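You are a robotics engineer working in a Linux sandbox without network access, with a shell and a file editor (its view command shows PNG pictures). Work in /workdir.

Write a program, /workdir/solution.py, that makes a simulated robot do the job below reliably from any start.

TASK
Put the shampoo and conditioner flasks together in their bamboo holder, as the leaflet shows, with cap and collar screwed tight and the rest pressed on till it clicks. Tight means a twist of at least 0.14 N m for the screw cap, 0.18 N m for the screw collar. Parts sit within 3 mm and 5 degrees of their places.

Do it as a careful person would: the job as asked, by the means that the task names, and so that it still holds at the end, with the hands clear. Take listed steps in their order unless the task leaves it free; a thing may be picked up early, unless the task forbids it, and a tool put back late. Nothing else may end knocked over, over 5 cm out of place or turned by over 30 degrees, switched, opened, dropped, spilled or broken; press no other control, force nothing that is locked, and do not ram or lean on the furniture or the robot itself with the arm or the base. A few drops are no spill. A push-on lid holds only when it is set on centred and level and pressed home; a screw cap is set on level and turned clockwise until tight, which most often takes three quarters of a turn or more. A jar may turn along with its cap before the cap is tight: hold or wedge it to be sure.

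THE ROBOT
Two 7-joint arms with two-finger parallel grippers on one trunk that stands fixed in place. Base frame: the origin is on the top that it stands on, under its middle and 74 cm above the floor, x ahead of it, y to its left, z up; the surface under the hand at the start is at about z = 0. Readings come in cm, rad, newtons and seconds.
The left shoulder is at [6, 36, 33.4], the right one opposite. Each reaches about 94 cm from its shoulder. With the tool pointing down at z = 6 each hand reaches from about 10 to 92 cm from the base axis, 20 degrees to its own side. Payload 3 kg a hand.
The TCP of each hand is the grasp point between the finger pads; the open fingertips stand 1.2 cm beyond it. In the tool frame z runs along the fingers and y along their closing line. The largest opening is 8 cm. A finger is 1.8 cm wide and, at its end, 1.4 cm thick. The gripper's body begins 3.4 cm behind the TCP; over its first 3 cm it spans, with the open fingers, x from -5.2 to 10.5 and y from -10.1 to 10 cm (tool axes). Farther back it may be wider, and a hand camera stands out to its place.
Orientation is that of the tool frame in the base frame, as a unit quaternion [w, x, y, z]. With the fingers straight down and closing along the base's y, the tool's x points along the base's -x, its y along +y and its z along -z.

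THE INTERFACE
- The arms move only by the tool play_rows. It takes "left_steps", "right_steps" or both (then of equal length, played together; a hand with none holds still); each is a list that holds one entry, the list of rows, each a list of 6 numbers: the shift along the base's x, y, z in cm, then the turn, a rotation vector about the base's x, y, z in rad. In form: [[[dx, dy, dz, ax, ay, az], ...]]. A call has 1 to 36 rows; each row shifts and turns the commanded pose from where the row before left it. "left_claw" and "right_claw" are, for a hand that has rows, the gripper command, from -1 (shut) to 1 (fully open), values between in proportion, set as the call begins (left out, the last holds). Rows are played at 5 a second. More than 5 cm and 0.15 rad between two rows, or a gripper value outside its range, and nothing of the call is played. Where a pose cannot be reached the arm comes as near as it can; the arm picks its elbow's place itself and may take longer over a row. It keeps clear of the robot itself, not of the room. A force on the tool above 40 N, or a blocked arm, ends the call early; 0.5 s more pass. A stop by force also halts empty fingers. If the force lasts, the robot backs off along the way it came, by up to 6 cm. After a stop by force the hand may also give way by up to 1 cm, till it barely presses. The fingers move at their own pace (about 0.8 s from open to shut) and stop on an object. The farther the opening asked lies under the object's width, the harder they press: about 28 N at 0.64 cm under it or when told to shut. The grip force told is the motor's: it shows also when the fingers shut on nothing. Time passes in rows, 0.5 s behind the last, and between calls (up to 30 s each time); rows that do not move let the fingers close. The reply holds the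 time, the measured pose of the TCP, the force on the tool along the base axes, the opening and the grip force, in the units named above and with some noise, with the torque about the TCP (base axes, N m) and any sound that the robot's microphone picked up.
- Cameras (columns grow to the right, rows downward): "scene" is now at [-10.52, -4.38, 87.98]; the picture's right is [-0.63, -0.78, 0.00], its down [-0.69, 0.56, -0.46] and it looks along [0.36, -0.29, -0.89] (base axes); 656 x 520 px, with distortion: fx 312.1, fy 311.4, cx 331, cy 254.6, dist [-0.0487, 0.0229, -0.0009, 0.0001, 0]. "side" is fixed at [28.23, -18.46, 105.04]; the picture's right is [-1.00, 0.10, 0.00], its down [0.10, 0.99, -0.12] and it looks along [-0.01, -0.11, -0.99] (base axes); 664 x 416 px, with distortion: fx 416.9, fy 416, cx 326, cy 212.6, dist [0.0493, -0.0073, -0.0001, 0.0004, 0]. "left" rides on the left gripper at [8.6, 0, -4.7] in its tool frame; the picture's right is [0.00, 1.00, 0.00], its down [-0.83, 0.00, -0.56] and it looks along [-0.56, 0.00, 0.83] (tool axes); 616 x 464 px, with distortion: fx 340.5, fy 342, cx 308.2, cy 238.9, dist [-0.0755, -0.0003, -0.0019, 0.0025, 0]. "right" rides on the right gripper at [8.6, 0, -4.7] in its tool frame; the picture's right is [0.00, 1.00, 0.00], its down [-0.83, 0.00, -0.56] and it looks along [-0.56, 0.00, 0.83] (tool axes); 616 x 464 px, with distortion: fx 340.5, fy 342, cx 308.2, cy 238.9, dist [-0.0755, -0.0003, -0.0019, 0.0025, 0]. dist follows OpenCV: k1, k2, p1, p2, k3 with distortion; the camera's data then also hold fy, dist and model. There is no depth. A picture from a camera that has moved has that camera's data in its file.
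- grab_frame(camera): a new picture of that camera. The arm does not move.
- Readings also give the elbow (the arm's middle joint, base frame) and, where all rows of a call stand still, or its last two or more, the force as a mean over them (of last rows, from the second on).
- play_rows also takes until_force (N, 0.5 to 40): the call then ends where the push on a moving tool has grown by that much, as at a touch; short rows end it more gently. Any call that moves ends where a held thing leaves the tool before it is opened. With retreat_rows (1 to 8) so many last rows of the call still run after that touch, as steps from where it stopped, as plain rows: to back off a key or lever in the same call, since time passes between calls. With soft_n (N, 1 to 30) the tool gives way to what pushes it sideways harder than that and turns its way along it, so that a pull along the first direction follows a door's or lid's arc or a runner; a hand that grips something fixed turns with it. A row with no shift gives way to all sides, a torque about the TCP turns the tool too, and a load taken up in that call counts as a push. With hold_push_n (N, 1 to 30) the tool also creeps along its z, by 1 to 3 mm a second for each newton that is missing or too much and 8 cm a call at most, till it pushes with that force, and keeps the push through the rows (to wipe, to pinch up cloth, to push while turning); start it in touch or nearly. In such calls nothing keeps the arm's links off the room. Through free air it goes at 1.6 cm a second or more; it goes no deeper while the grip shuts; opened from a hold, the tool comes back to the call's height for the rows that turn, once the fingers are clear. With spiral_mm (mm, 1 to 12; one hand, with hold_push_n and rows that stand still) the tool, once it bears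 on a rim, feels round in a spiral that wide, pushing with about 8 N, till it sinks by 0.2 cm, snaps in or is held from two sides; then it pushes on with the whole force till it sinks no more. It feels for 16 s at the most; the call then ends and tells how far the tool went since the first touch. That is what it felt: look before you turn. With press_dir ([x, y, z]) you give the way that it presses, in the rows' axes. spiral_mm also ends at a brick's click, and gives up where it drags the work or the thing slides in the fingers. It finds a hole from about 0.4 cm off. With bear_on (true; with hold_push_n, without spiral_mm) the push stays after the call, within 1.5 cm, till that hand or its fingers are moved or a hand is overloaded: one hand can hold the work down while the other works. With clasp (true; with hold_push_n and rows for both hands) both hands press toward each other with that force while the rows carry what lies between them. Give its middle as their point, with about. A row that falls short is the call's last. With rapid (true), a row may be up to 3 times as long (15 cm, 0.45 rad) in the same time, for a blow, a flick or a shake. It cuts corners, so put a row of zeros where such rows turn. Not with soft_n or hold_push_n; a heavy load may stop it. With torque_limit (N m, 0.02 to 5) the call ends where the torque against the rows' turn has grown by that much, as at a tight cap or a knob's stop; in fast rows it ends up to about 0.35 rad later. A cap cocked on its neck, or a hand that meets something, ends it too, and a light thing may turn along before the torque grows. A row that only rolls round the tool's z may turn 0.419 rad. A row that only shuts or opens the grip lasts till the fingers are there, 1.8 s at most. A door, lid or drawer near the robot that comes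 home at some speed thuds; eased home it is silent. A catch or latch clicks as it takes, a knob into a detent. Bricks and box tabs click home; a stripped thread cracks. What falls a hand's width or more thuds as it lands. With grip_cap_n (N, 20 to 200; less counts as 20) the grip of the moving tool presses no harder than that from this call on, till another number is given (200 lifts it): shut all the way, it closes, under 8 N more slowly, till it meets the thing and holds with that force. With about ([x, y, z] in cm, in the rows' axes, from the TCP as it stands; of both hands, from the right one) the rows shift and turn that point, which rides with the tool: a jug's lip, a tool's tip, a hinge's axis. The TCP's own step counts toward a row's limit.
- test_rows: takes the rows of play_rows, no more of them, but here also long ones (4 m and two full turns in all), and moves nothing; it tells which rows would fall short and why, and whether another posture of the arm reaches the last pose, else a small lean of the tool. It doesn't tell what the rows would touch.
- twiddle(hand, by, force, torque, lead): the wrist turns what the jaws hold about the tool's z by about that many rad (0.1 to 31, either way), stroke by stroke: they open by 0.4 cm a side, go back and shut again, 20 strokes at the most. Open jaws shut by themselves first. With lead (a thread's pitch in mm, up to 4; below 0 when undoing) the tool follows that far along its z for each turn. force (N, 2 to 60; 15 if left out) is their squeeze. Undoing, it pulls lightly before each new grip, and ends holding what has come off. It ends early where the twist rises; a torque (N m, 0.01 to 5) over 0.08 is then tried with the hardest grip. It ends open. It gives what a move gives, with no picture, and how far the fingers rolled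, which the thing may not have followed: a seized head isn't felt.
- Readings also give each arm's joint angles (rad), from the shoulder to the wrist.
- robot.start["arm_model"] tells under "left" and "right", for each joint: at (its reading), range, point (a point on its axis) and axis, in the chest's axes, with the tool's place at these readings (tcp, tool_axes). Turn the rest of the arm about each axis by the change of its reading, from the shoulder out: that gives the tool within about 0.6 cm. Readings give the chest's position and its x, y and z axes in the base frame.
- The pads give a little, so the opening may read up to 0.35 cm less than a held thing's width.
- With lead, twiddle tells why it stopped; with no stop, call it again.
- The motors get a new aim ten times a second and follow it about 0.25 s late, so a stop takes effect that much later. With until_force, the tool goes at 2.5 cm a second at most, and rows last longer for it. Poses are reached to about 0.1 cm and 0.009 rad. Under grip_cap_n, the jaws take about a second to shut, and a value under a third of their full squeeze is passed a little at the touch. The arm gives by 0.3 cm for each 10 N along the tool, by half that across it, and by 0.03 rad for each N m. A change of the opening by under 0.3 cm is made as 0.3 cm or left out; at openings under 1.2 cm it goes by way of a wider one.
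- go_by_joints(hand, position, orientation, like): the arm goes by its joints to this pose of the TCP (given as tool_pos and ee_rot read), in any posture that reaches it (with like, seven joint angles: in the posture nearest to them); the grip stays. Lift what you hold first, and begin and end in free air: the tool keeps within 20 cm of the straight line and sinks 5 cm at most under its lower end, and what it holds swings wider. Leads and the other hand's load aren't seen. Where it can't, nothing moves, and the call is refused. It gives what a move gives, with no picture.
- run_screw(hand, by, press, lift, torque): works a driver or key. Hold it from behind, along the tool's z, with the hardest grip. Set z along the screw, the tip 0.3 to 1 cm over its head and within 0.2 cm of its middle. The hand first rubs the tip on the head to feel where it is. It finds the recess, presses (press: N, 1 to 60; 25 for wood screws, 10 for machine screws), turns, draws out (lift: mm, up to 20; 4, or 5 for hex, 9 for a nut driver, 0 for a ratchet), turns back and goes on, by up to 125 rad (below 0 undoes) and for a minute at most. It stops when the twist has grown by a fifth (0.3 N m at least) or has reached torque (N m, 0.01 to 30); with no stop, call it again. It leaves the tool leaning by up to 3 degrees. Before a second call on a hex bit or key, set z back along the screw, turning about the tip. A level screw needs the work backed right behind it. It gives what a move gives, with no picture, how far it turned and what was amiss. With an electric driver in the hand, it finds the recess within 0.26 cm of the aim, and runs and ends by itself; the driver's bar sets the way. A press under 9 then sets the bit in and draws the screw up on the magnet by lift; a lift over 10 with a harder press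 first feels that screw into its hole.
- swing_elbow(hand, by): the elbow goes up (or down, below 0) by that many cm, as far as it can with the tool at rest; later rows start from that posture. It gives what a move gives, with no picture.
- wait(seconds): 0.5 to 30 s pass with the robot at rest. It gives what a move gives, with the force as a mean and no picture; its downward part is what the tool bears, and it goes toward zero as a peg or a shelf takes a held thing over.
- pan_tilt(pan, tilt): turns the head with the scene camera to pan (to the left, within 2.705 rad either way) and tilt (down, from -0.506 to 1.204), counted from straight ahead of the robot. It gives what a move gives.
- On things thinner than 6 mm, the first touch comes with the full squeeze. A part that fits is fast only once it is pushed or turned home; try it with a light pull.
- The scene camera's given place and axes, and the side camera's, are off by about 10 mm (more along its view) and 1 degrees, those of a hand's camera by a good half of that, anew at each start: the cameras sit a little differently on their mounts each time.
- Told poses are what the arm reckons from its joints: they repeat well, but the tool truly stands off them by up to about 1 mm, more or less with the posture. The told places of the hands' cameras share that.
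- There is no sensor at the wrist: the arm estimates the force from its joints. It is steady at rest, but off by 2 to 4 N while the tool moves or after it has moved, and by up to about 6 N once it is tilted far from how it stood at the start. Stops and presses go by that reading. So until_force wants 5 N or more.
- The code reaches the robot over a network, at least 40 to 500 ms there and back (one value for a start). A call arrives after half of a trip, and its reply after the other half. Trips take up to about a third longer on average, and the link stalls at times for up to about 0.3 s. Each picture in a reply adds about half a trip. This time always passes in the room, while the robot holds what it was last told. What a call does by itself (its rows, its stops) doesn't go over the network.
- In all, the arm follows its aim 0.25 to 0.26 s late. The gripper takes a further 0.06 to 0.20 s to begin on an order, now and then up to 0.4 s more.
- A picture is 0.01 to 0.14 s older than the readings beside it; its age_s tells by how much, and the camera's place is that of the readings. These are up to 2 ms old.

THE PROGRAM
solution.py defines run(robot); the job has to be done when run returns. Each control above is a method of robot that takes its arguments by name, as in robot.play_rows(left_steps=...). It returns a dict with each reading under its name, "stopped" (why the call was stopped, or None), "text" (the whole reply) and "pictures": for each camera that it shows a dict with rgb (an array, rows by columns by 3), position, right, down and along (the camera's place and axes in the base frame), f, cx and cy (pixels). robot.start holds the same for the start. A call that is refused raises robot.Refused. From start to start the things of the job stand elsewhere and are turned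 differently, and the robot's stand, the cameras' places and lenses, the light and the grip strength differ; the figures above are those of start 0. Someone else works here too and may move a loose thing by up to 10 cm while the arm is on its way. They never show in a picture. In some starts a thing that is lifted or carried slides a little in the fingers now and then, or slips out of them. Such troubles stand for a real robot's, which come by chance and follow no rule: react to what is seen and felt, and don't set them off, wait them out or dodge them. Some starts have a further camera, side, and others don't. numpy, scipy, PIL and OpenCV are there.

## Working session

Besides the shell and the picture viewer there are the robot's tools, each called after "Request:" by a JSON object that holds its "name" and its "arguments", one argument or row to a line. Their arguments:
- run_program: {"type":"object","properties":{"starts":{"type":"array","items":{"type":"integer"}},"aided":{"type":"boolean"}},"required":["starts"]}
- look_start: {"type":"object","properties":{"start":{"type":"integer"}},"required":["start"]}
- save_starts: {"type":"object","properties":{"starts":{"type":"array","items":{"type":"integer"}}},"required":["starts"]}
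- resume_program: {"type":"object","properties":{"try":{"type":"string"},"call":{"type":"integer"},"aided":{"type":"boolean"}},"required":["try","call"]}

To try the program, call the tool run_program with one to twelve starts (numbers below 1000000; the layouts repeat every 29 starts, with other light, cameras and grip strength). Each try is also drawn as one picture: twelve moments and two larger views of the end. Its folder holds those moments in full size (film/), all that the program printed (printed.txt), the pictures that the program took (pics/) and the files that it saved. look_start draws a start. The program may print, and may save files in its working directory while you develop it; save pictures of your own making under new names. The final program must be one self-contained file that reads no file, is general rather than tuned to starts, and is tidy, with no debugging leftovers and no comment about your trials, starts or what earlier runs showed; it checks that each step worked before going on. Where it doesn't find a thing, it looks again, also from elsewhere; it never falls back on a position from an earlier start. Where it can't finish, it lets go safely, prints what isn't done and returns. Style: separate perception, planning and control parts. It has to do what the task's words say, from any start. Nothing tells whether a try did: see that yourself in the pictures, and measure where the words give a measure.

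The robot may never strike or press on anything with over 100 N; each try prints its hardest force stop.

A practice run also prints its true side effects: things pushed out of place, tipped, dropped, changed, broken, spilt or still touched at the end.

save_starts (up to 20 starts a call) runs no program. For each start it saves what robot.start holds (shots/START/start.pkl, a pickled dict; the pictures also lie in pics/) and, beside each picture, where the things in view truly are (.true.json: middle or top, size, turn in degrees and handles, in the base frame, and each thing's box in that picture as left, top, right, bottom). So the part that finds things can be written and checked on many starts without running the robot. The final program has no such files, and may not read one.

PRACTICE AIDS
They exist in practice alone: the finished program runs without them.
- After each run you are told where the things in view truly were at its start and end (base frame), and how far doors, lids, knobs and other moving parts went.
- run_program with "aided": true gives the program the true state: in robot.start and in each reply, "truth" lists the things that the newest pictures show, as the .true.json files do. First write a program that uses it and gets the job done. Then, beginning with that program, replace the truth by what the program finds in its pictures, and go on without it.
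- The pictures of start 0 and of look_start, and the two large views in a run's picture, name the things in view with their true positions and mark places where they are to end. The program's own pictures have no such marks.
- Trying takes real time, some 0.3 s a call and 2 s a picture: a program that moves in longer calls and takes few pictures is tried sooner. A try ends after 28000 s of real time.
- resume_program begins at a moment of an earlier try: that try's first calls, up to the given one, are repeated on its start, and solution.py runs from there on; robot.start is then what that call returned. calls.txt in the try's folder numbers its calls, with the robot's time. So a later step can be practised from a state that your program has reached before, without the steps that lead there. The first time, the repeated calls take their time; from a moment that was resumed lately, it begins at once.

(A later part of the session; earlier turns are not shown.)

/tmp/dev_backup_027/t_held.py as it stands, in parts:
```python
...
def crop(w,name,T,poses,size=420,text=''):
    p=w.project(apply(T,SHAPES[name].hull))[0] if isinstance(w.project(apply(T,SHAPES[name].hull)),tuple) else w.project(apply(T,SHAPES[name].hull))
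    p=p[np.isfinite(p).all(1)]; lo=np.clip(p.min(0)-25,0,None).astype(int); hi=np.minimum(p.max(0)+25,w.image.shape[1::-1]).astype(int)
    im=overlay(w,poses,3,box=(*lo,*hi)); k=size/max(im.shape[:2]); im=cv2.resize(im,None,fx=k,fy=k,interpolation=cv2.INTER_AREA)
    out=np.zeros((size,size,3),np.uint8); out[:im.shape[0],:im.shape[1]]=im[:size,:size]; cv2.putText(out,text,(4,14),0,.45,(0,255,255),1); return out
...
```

```bash
cd /workdir && ls runs/036_start202 runs/036_start202/film | head -50; ls -d runs/036_* runs/033_*; echo; head -c 2500 runs/036_start202/calls.txt; echo; grep -n -i "twiddle" runs/036_start202/calls.txt | head -20
```

```text
runs/036_start202:
calls.txt
film
film.png
pics
printed.txt
solution.py

runs/036_start202/film:
00_0s.png
01_25s.png
02_76s.png
03_107s.png
04_134s.png
05_172s.png
06_237s.png
07_295s.png
08_366s.png
09_454s.png
10_758s.png
11_883s.png
runs/033_start193
runs/033_start195
runs/033_start197
runs/033_start199
runs/033_start200
runs/033_start201
runs/033_start212
runs/033_start236
runs/036_start202
runs/036_start204
runs/036_start208
runs/036_start209
runs/036_start211
runs/036_start215
runs/036_start216

1 1.4 s play_rows
2 1.6 s grab_frame
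3 5.0 s go_by_joints
4 6.4 s go_by_joints
5 9.5 s go_by_joints
6 11.7 s go_by_joints
7 11.8 s grab_frame
8 14.4 s go_by_joints
9 14.5 s grab_frame
10 24.9 s go_by_joints
11 25.0 s grab_frame
12 32.5 s go_by_joints
13 32.7 s grab_frame
14 36.9 s go_by_joints
15 37.1 s grab_frame
16 44.2 s go_by_joints
17 44.4 s grab_frame
18 59.2 s go_by_joints
19 60.3 s play_rows
20 63.5 s go_by_joints
21 63.6 s grab_frame
22 65.4 s play_rows
23 68.0 s play_rows
24 68.2 s grab_frame
25 70.0 s play_rows
26 71.0 s play_rows
27 72.1 s play_rows
28 73.8 s play_rows
29 74.9 s play_rows
30 76.1 s play_rows
31 77.1 s play_rows
32 78.8 s play_rows
33 81.4 s play_rows
34 82.9 s go_by_joints
35 83.7 s play_rows
36 84.8 s play_rows
37 84.9 s grab_frame
38 86.4 s play_rows
39 88.6 s play_rows
40 89.8 s play_rows
41 91.1 s play_rows
42 91.2 s grab_frame
43 100.1 s play_rows
44 103.9 s go_by_joints
45 104.9 s go_by_joints
46 105.1 s grab_frame
47 106.7 s play_rows
48 109.4 s play_rows
49 109.5 s grab_frame
50 111.0 s play_rows
51 112.0 s play_rows
52 113.2 s play_rows
53 114.7 s play_rows
54 115.6 s play_rows
55 116.8 s play_rows
56 119.7 s play_rows
57 121.0 s play_rows
58 123.6 s play_rows
59 126.2 s play_rows
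60 128.9 s play_rows
61 130.5 s play_rows
62 130.7 s grab_frame
63 132.1 s play_rows
64 134.2 s play_rows
65 135.6 s play_rows
66 136.9 s play_rows
67 137.0 s grab_frame
68 146.6 s go_by_joints
69 147.5 s play_rows
70 152.4 s go_by_joints
71 152.6 s grab_frame
72 154.3 s play_rows
73 156.8 s play_rows
74 156.9 s grab_frame
75 158.3 s play_rows
76 159.3 s play_rows
77 160.4 s play_rows
78 162.1 s play_rows
79 163.0 s play_rows
80 164.2 s play_rows
81 169.0 s play_rows
82 171.7 s play_rows
83 172.8 s go_by_joints
84 175.5 s play_rows
85 175.6 s grab_frame
86 177.0 s play_rows
87 179.1 s play_rows
88 180.2 s play_rows
89 181.4 s play_rows
90 181.6 s grab_frame
91 185.6 s play_rows
92 186.6 s go_by_joints
93 192.2 s go_by_joints
94 192.3 s grab_frame
95 194.0 s play_rows
96 196.6 s play_rows
97 196.8 s grab_frame
98 198.4 s play_rows
99 200.0 s play_rows
100 201.0 s play_rows
101 202.3 s play_rows
102 205.1 s play_rows
103 207.7 s play_rows
104 209.6 s play_rows
105 211.1 s go_by_joints
106 213.1 s play_rows
107 213.3 s grab_frame
108 214.8 s play_rows
109 215.9 s play_rows
110 216.9 s play_rows
111 220.7 s play_rows
112 221.7 s play_rows
113 223.0 s play_rows
114 223.1 s grab_frame
115 224.4 s play_rows
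116 226.8 s go_by_joints
117 226.9 s grab_
269:269 528.1 s twiddle
327:327 678.9 s twiddle
```

View /workdir/runs/036_start215/film.png

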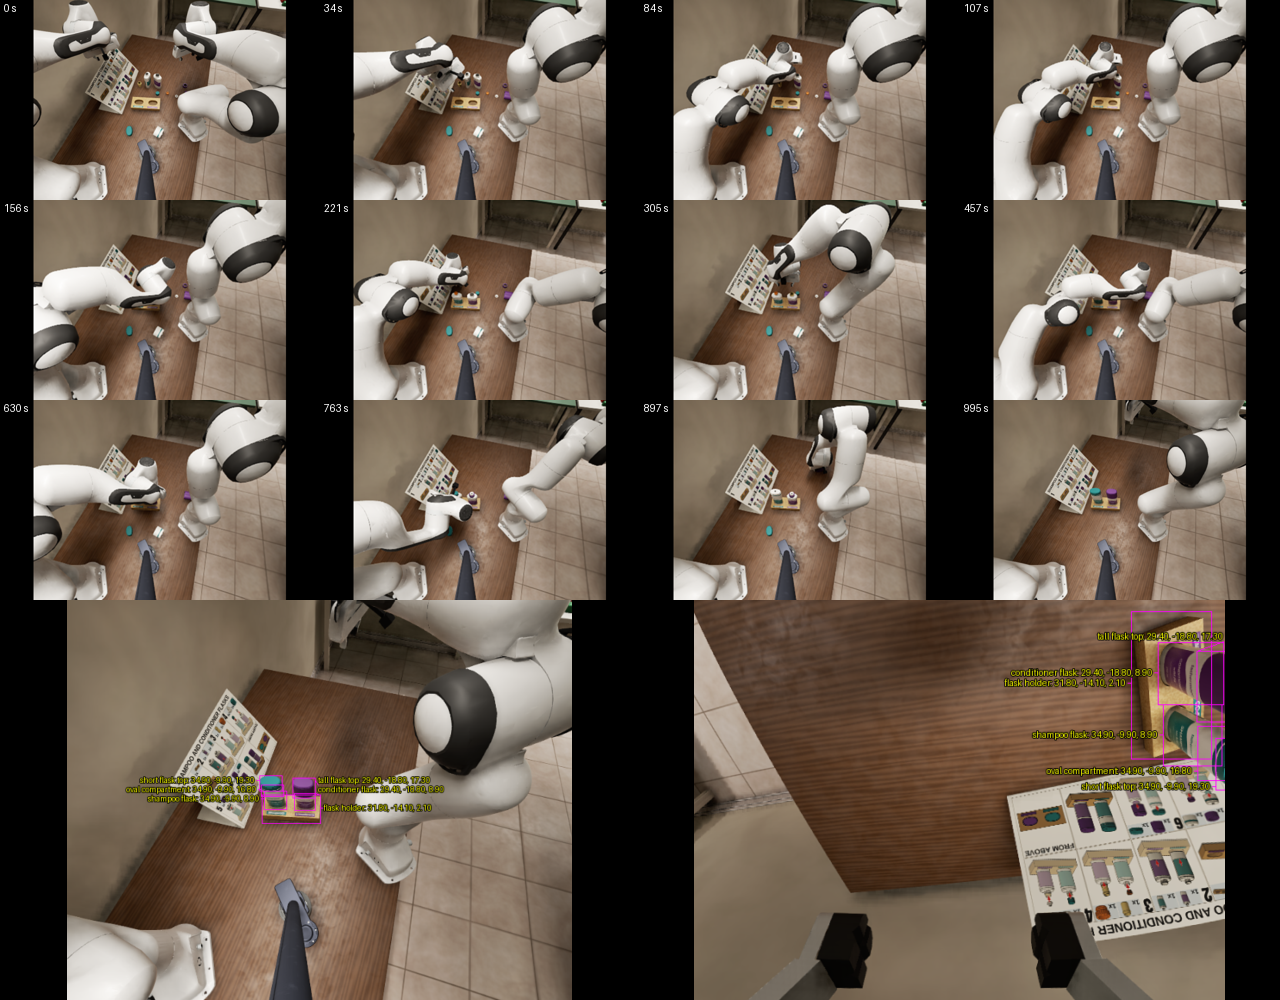

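```bash
cd /workdir && grep -n -i "torque\|click\|tight" solution.py | head -60; echo; for d in runs/036_* ; do echo "$d: $(grep -c twiddle $d/calls.txt) twiddles; $(md5sum < $d/solution.py)"; done
```

```text
188:# base and seat: where the part ends; grip: height of the TCP on it; twist: torque to screw it with
644:                    return self.tightened(self.branch(tips[0])[::-1] + self.branch(tips[1])[1:])
651:    def tightened(self, way):
2092:        self.latched = False    # whether the last sound was that of a part clicking home, not of one coming off
2098:        for sound in re.findall("snap|click|pop", " ".join(re.findall("heard:.*", reply.get("text", "")))):
2217:        self.done, self.fast = [], set()    # fast: parts that have clicked, or have been turned tight
2540:        """Draws the hand back from a seated part, and notes whether that has clicked and stayed home."""
2564:        """Turns a cap that lies on its thread, between the open fingers, until it is tight."""
2569:            reply = self.arms.call("twiddle", hand=self.hand, by=15, force=20, torque=step.twist, lead=THREAD_PITCH)
2570:            if "rose to the torque" in (reply["stopped"] or ""):

runs/036_start202: 2 twiddles; d806cf59b6bb1dfcec6c0c56b638da63  -
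runs/036_start204: 2 twiddles; d806cf59b6bb1dfcec6c0c56b638da63  -
runs/036_start208: 2 twiddles; d806cf59b6bb1dfcec6c0c56b638da63  -
runs/036_start209: 2 twiddles; d806cf59b6bb1dfcec6c0c56b638da63  -
runs/036_start211: 2 twiddles; d806cf59b6bb1dfcec6c0c56b638da63  -
runs/036_start215: 2 twiddles; d806cf59b6bb1dfcec6c0c56b638da63  -
runs/036_start216: 2 twiddles; d806cf59b6bb1dfcec6c0c56b638da63  -
```

```bash
cd /workdir && python3 - <<'E'
from PIL import Image
import glob
ds=sorted(glob.glob('runs/036_start*'))
ims=[]
for d in ds:
    im=Image.open(d+'/film.png').convert('RGB')
    ims.append(im.crop((60,600,580,1000)))
W,H=520,400
sheet=Image.new('RGB',(W*4,H*2))
for i,im in enumerate(ims):
    sheet.paste(im,((i%4)*W,(i//4)*H))
sheet.save('/tmp/ends_036.png')
print(ds)
E
```

```text
['runs/036_start202', 'runs/036_start204', 'runs/036_start208', 'runs/036_start209', 'runs/036_start211', 'runs/036_start215', 'runs/036_start216']
```

```bash
cd /workdir && sed -n 184,205p solution.py; echo ...; sed -n 2085,2110p solution.py; echo ...; sed -n 2490,2718p solution.py
```

```text
    "tall flask top": top_shape(PURPLE, 3.39, 2.08, 6.43, 5.44, 0.39),
    "short flask top": top_shape(TEAL, 3.3, 2.02, 2.43, 1.34, 0.3),
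}

# base and seat: where the part ends; grip: height of the TCP on it; twist: torque to screw it with
Step = namedtuple("Step", "name base seat fixing grip twist", defaults=(None,))
STEPS = [
    Step(SHAMPOO, HOLDER, (-5.2, 0.45, 1.3), "set", 12.2),
    Step(CONDITIONER, HOLDER, (5.2, 0.45, 1.3), "set", 12.2),
    Step("neck plug", SHAMPOO, (0, 0, 14.2), "press", 2.15),
    Step("inner vial", CONDITIONER, (0, 0, 11.5), "press", 5.15),
    Step("screw cap", SHAMPOO, (0, 0, 13.9), "screw", 2.0, 0.20),
    Step("nozzle insert", CONDITIONER, (0, 0, 15.6), "press", 2.25),
    Step("screw collar", CONDITIONER, (0, 0, 13.9), "screw", 1.6, 0.25),
    Step("oval compartment", SHAMPOO, (0, 0, 12.75), "press", 2.8),
    Step("tall flask top", CONDITIONER, (0, 0, 12.75), "press", 4.2),
    Step("short flask top", SHAMPOO, (0, 0, 16.8), "press", 1.7),
]


def step_of(name):
    return next(step for step in STEPS if step.name == name)
...
        return [goal]
    return flat_legs(hand, start, (start + goal) / 2) + flat_legs(hand, (start + goal) / 2, goal)


class Arms:
    def __init__(self, robot):
        self.robot, self.state = robot, robot.start
        self.latched = False    # whether the last sound was that of a part clicking home, not of one coming off

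    def call(self, control, **arguments):
        reply = getattr(self.robot, control)(**arguments)
        if "left_tool_pos" in reply:
            self.state = reply
        for sound in re.findall("snap|click|pop", " ".join(re.findall("heard:.*", reply.get("text", "")))):
            self.latched = sound != "pop"
        return reply

    def joints(self, hand):
        return np.array(self.state[hand + "_joint angles"], float)

    def both(self):
        return {hand: self.joints(hand) for hand in HANDS}

    def tool(self, hand):
        w, x, y, z = self.state[hand + "_ee_rot"]
        return pose(self.state[hand + "_tool_pos"], Rotation.from_quat([x, y, z, w]).as_matrix())
...
        """Brings the held part over its seat and measures both; tells whether that is in reach."""
        self.use(self.hand, self.world.seat(step)[:3, 3])
        for _ in range(4):
            self.find_missing()
            place = functools.partial(self.planner.place, self.hand, step, self.grasp)
            reach = place(self.arms.joints(self.hand))
            if reach is None or reach.cost >= DETOUR:
                reach = cheapest([reach, place()])
            if reach is None:
                return False
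            self.travel(self.hand, reach.posture)
            for _ in range(3):
                view, unmoved = self.sight(step.base)
                if not unmoved:
                    break
                self.measure_hold(view)
                above = shifted(self.aim_for(self.world.seat(step)), (self.world.free_height(step) + HOVER / 2) * UP)
                gap = pose_gap(self.arms.tool(self.hand), above)
                if np.linalg.norm(gap[3:]) > 0.35:
                    break
                self.arms.align(self.hand, above)
                self.check_hold()
                if np.linalg.norm(gap[:2]) < 0.25 and np.linalg.norm(gap[3:]) < 0.05:
                    return True
        return False

    def insert(self, step, feel):
        """Lowers the held part onto its seat and presses it on; tells whether it went in."""
        arms, hand, self.arms.latched = self.arms, self.hand, False
        limit = {"set": 0.5, "press": 0.4, "screw": THREAD_RISE + 0.4}[step.fixing]
        touched = arms.line(hand, shifted(self.aim_for(self.world.seat(step)), -1.2 * UP), 0.35, until_force=TOUCH)
        self.check_hold()
        if not touched:
            self.eyes.forget(HOLDER)
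            return False
        if feel and self.height_over_seat(step) > limit:
            arms.push_down(hand, 10, spiral_mm=4)
        if step.fixing == "press":
            self.press_home()
        elif self.height_over_seat(step) > limit:
            arms.push_down(hand, 10)
        self.check_hold()
        return arms.latched or self.height_over_seat(step) < limit

    def press_home(self):
        for force in PRESSES:
            if not self.arms.latched:
                self.arms.push_down(self.hand, force)

    def leave(self, step):
        """Draws the hand back from a seated part, and notes whether that has clicked and stayed home."""
        self.back_off()
        if self.arms.latched:
            self.fast.add(step.name)

    def fit(self, step):
        """Puts the held part on its seat and lets go of it."""
        for attempt in range(3):
            if not self.hover(step):
                break
            above = self.arms.tool(self.hand)
            if self.insert(step, feel=attempt > 0):
                self.release()
                self.world.fix(step)
                self.fast.discard(step.name)
                if step.fixing == "screw":
                    self.screw(step)
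                self.leave(step)
                return
            tool = self.arms.tool(self.hand)
            self.arms.line(self.hand, shifted(tool, (above[2, 3] + 1 - tool[2, 3]) * UP), 1)
        raise Setback(f"the {step.name} did not go on")

    def screw(self, step, rise=THREAD_RISE):
        """Turns a cap that lies on its thread, between the open fingers, until it is tight."""
        for _ in range(3):
            upright = self.world.seat(step) @ pose([0, 0, step.grip + rise], tool_down(0))
            heading = heading_of(self.arms.tool(self.hand)) - heading_of(upright)
            self.arms.align(self.hand, pose(upright[:3, 3], yawed(heading) @ upright[:3, :3]))
            reply = self.arms.call("twiddle", hand=self.hand, by=15, force=20, torque=step.twist, lead=THREAD_PITCH)
            if "rose to the torque" in (reply["stopped"] or ""):
                self.fast.add(step.name)
                return
            rise = THREAD_RISE / 2

    def return_to(self, step, plan, opening):
        """Brings a hand back over a seated part; gives the tool pose at the part. plan(hand) gives a reach or None."""
        hand = next((hand for hand in (self.hand, other_hand(self.hand)) if plan(hand)), None)
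        if hand is None:
            raise Failure(f"the {step.name} is out of reach on its seat")
        self.prepare(hand, self.world.seat(step)[:3, 3])
        reach, before = plan(hand), self.world.seat(step)
        self.arms.grip(hand, opening)
        if reach is not None:
            self.travel(hand, reach.posture)
        if reach is None or not self.sight(step.base)[1]:
            raise Setback(f"things have moved about the {step.base}")
        return shifted(reach.tool, (self.world.seat(step) - before)[:3, 3])

    def press_again(self, step):
        """Presses a seated part home with the shut fingertips."""
        top = self.return_to(step, lambda hand: self.planner.press(hand, step, self.arms.joints(hand)), 0)
        self.arms.move(self.hand, backed(top, 2))
        self.arms.latched = False
        self.arms.line(self.hand, backed(top, -0.5), 0.3, until_force=TOUCH)
        self.press_home()
        if not self.arms.latched:
            self.arms.line(self.hand, backed(self.arms.tool(self.hand), -0.5), 0.05, until_force=5)
        self.leave(step)
        self.arms.grip(self.hand, WIDEST)

    def screw_again(self, step, rise):
        """Takes hold of a cap once more; one that stopped too high is eased back before it is turned on."""
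        grasp = fitting_grasps(step)[0]
        aim = shifted(self.return_to(step, lambda hand: self.planner.place(hand, step, grasp), grasp.opening), rise * UP)
        self.arms.move(self.hand, backed(aim, 4))
        self.close_in(aim)
        if step.name in self.fast:
            self.fast.remove(step.name)
            self.arms.call("twiddle", hand=self.hand, by=-3, force=20)
            self.arms.grip(self.hand, grasp.opening)
        self.screw(step, rise)
        self.back_off()

    def is_home(self, step, rise, repeats):
        """Judges a part by how far it is seen to stand above its seat, and by what was felt and heard."""
        if step.fixing == "screw":
            return step.name in self.fast and rise < SEATED
        if step.fixing == "set" or step.name in self.fast or repeats > 1:
            return rise < 2 * SEATED
        return repeats > 0 and rise < SEATED

    def confirm(self, step):
        """Looks whether a part is home, and presses or turns it again if it is not."""
        used = []
        for attempt in range(4):
            rise = self.eyes.rise_on_seat(self.see(), step)
            for distance in (22, 26) if rise is None else ():
                view = self.look_at(self.world.seat(step)[:3, 3], distance, used)
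                rise = rise if rise is not None or view is None else self.eyes.rise_on_seat(view, step)
            if rise is None:
                self.world.lose(step.name, self.world.seat(step))
                raise Setback(f"the {step.name} is not on its seat")
            if self.is_home(step, rise, attempt):
                self.done.append(step.name)
                return
            if step.fixing == "screw":
                self.screw_again(step, min(rise, 2 * THREAD_RISE))
            else:
                self.press_again(step)
        raise Failure(f"the {step.name} does not go home")

    # ---- the whole

    def carry_out(self, transfer):
        if not self.prepare(transfer.hand, self.world.poses[transfer.name][:3, 3]):
            return
        self.take(transfer)
        if transfer.dragged:
            self.drag(transfer.spot)
            return
        self.lift()
        if transfer.spot is None:
            self.fit(next(step for step in STEPS if step.name == transfer.name))
        else:
            self.put_down(transfer.spot)

    def advance(self, step):
        """Does the next thing that a step needs."""
        if self.held:
            self.put_down()
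        self.find_missing()
        if step.name in self.world.bases:
            self.confirm(step)
            return
        move = None if self.world.bases else self.planner.early_move(self.hand)
        move = move or self.planner.transfer(step, self.hand)
        if move is None:
            raise Failure(f"there is no way to bring the {step.name} to its seat")
        self.carry_out(move)

    def recover(self, setback):
        """After a blocked move, an empty hand draws back to where it is not in the other arm's way."""
        blocked = isinstance(setback, Blocked)
        if blocked:
            self.shun()
        with contextlib.suppress(Setback):
            self.check_hold()
            if blocked and not self.held:
                self.travel(self.hand, self.planner.ready(self.hand))

    def work(self):
        self.survey()
        for step in STEPS:
            setbacks = 0
            for _ in range(3 * TRIES):
                try:
                    self.advance(step)
                except Setback as setback:
                    setbacks += 1
                    print(f"{step.name}: {setback}")
                    self.recover(setback)
                if step.name in self.done or setbacks == TRIES:
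                    break
            if step.name not in self.done:
                raise Failure(f"the {step.name} could not be fitted")

    def withdraw(self):
        """Puts down what is held and takes the hand clear of the work."""
        if self.held:
            with contextlib.suppress(Setback, Failure, self.arms.robot.Refused):
                self.put_down()
        if self.held:
            with contextlib.suppress(Setback):
                self.shed()
        if self.hand:
            with contextlib.suppress(Setback):
                self.travel(self.hand, self.planner.ready(self.hand))


def run(robot):
    job = Job(robot)
    try:
        job.work()
    except (Failure, Setback, robot.Refused) as problem:
        print(f"Stopped: {problem}.")
    job.withdraw()
    left = [step.name for step in STEPS if step.name not in job.done]
    print("Not done: " + ", ".join(left) if left else "Both flasks are put together in their holder.")
```

View /tmp/ends_036.png

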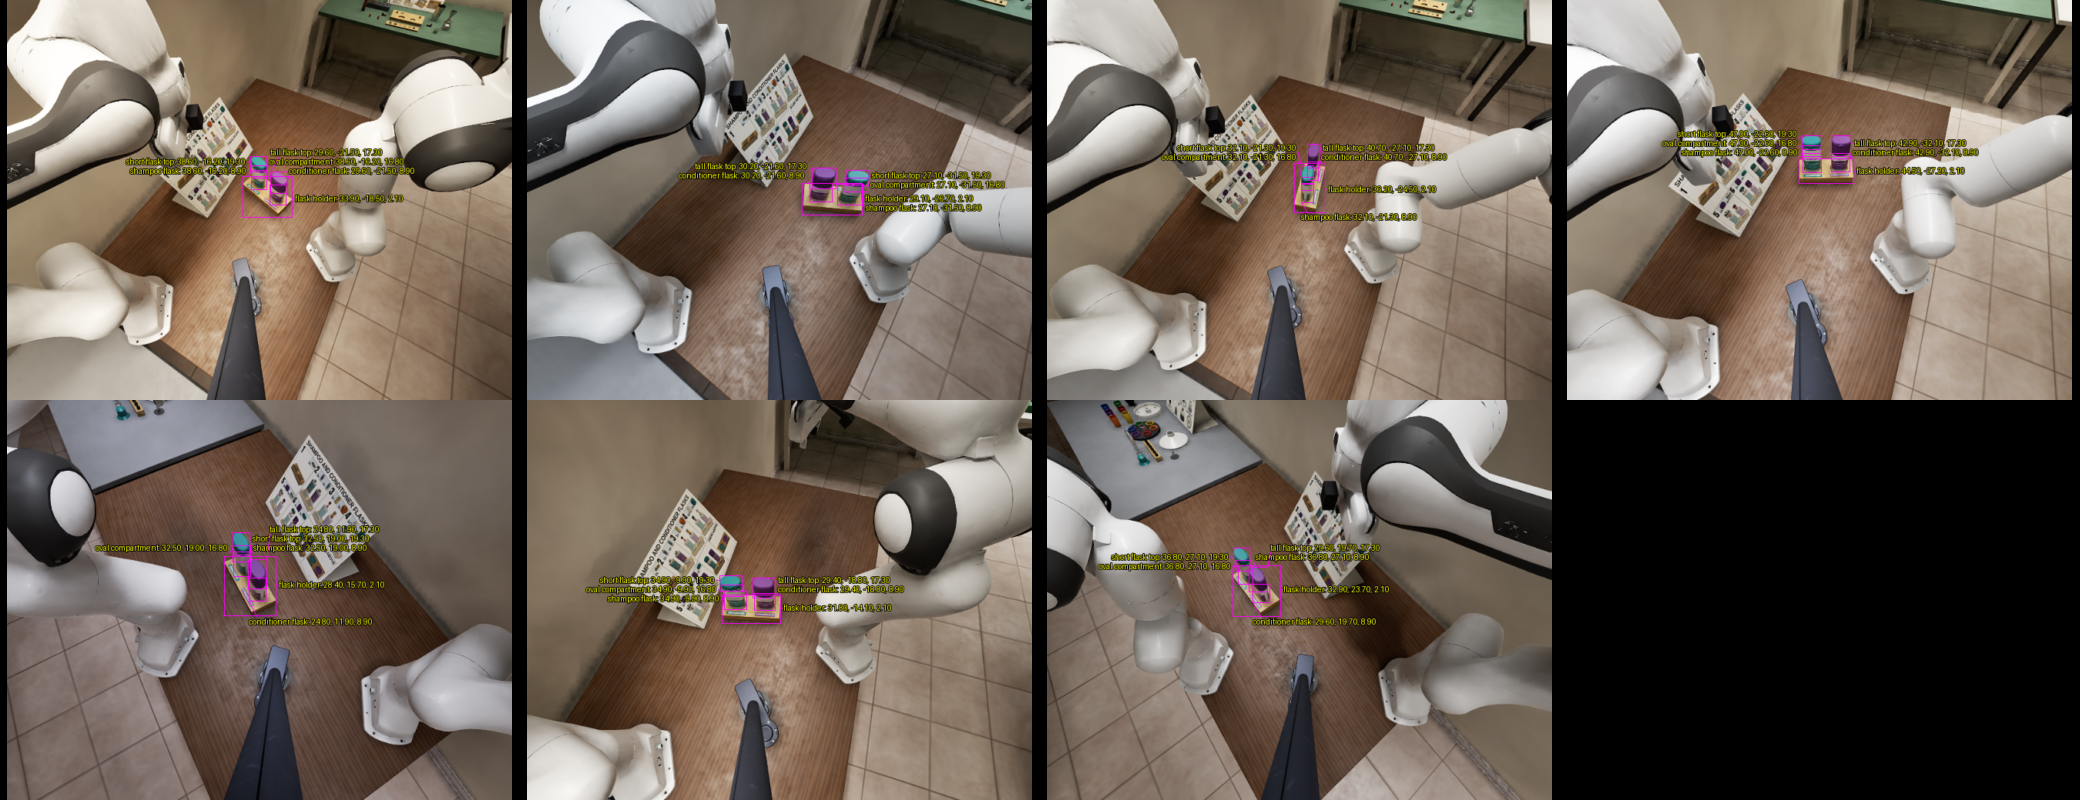

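```bash
cd /workdir && for d in runs/033_* runs/036_*; do echo "== $d $(md5sum < $d/solution.py | cut -c1-6)"; cat $d/printed.txt | grep -v "^Both"; done; echo; grep -n "slipped\|fell\|dropped" solution.py; ls runs/036_start202/pics | tail -6; md5sum solution.py
```

```text
== runs/033_start193 d806cf
nozzle insert: things have moved about the nozzle insert
== runs/033_start195 d806cf
== runs/033_start197 d806cf
inner vial: the inner vial is not in the grip as it should be
== runs/033_start199 d806cf
== runs/033_start200 d806cf
shampoo flask: the shampoo flask slipped in the fingers
== runs/033_start201 d806cf
screw cap: the screw cap slipped in the fingers
tall flask top: the tall flask top slipped in the fingers
== runs/033_start212 d806cf
neck plug: the left arm has no way (it found no way there; nothing moved)
tall flask top: the tall flask top slipped in the fingers
== runs/033_start236 d806cf
screw cap: things have moved about the screw cap
tall flask top: the tall flask top slipped in the fingers
tall flask top: the tall flask top did not go on
== runs/036_start202 d806cf
screw cap: things have moved about the screw cap
== runs/036_start204 d806cf
shampoo flask: the shampoo flask slipped in the fingers
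shampoo flask: the shampoo flask slipped in the fingers
nozzle insert: the nozzle insert slipped in the fingers
oval compartment: the oval compartment slipped in the fingers
== runs/036_start208 d806cf
conditioner flask: the conditioner flask slipped in the fingers
== runs/036_start209 d806cf
== runs/036_start211 d806cf
neck plug: things have moved about the neck plug
== runs/036_start215 d806cf
screw collar: the screw collar slipped in the fingers
tall flask top: things have moved about the tall flask top
tall flask top: things have moved about the tall flask top
tall flask top: the tall flask top slipped in the fingers
== runs/036_start216 d806cf

2138:            raise Blocked(f"the {hand} hand fell short ({stopped})")
2407:        """Makes sure that the part has not slipped out of the fingers, nor swung round between them."""
2414:            raise Setback(f"the {name} slipped in the fingers")
474_left.json
474_left.png
483_left.json
483_left.png
492_left.json
492_left.png
d806cf59b6bb1dfcec6c0c56b638da63  solution.py
```

```bash
cd /workdir && python3 - <<'E'
from PIL import Image
import glob
out=[]
for s in (202,216,204):
    fs=sorted(f for f in glob.glob(f'runs/036_start{s}/pics/*.png') if 'left' in f or 'right' in f)
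    print(s,len(fs),fs[-2:])
    out+= [Image.open(f).convert('RGB') for f in (fs[-1], fs[-6])]
W,H=616,464
sheet=Image.new('RGB',(W*3,H*2))
for i,im in enumerate(out):
    sheet.paste(im,((i//2)*W,(i%2)*H))
sheet.save('/tmp/faces_036.png')
E
```

```text
202 76 ['runs/036_start202/pics/483_left.png', 'runs/036_start202/pics/492_left.png']
216 70 ['runs/036_start216/pics/431_right.png', 'runs/036_start216/pics/439_right.png']
204 91 ['runs/036_start204/pics/562_left.png', 'runs/036_start204/pics/570_left.png']
```

View /tmp/faces_036.png

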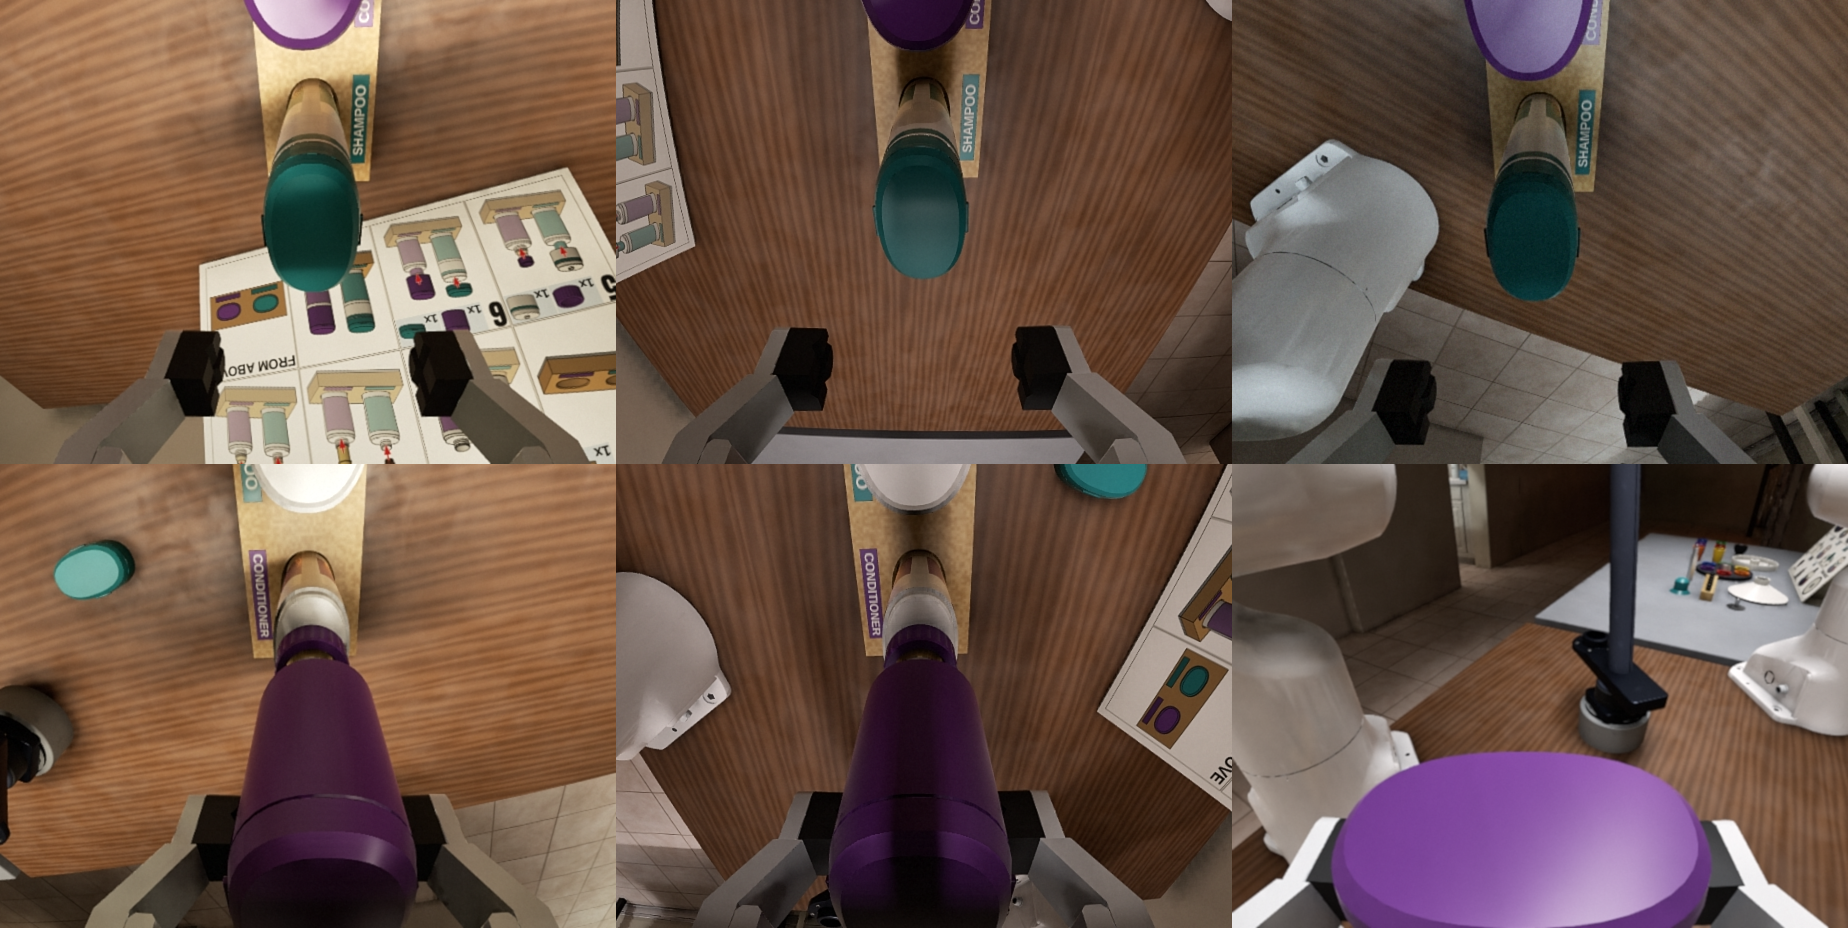

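```bash
cd /workdir && sed -n 2400,2418p solution.py
```

```text
            arms.grip(hand, grasp.opening)
            self.back_off()
            self.eyes.forget(name)
            raise Setback(f"the {name} is not in the grip as it should be")
        self.held, self.grasp = name, grasp

    def check_hold(self):
        """Makes sure that the part has not slipped out of the fingers, nor swung round between them."""
        name = self.held
        if name and self.arms.opening(self.hand) < self.least_opening:
            self.arms.grip(self.hand, 0)
            place = self.shed() if self.arms.opening(self.hand) > EMPTY else self.arms.tool(self.hand)
            self.release()
            self.world.lose(name, place)
            raise Setback(f"the {name} slipped in the fingers")

    def shed(self):
        """Lays the held part on the table, however it may hang in the fingers; gives the tool's pose there."""
        self.least_opening = EMPTY
```

```bash
cd /workdir && python3 - <<'E'
from PIL import Image
import glob
out=[]
for s,box in ((209,(290,150,390,250)),(215,(180,200,280,300))):
    f=sorted(glob.glob(f'runs/036_start{s}/film/*.png'))[-1]
    im=Image.open(f).convert('RGB'); print(f,im.size)
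    sx=im.size[0]/656
    out.append(im.crop(tuple(int(v*sx) for v in box)).resize((600,600),Image.LANCZOS))
sheet=Image.new('RGB',(1200,600))
for i,im in enumerate(out): sheet.paste(im,(i*600,0))
sheet.save('/tmp/fronts_036.png')
E
```

```text
runs/036_start209/film/11_820s.png (640, 400)
runs/036_start215/film/11_995s.png (640, 400)
```

```bash
cd /workdir && python3 - <<'E'
from PIL import Image
out=[]
for s,(cx,cy) in ((209,(60+1825-1560,600+160)),(215,(60+752-520,600+200))):
    im=Image.open(f'runs/036_start{s}/film.png').convert('RGB')
    import glob
    f=sorted(glob.glob(f'runs/036_start{s}/film/*.png'))[-1]
    g=Image.open(f).convert('RGB')
    x,y=cx,cy-600
    out.append(g.crop((x-45,y-45,x+45,y+45)).resize((600,600),Image.LANCZOS))
sheet=Image.new('RGB',(1200,600))
for i,im in enumerate(out): sheet.paste(im,(i*600,0))
sheet.save('/tmp/fronts_036.png')
E
```

```text
(no output)
```

View /tmp/fronts_036.png

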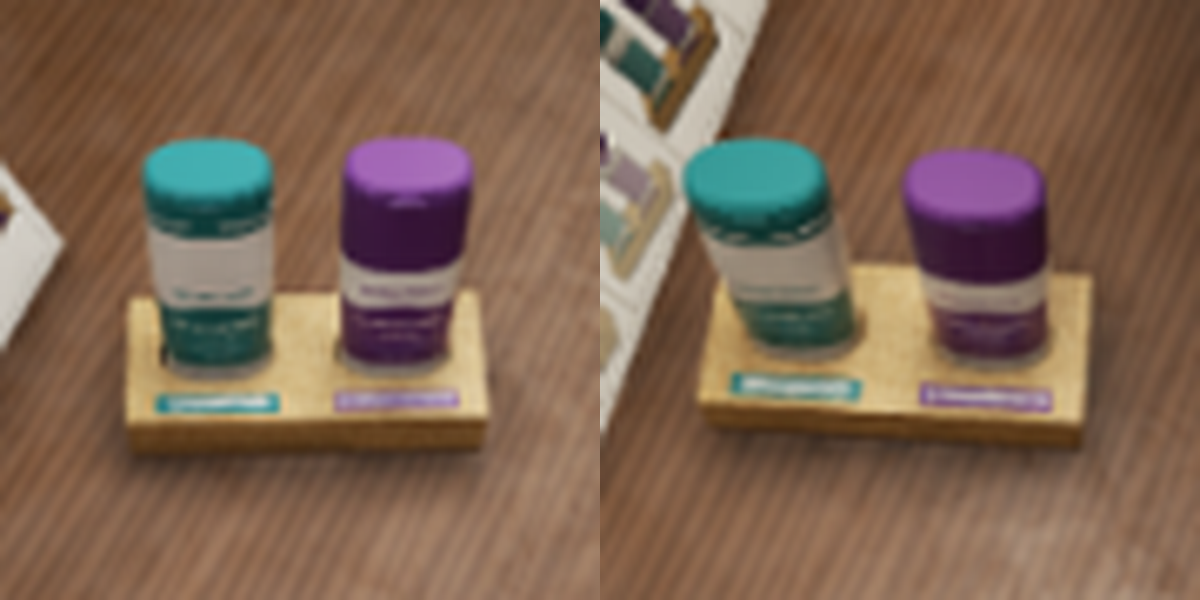

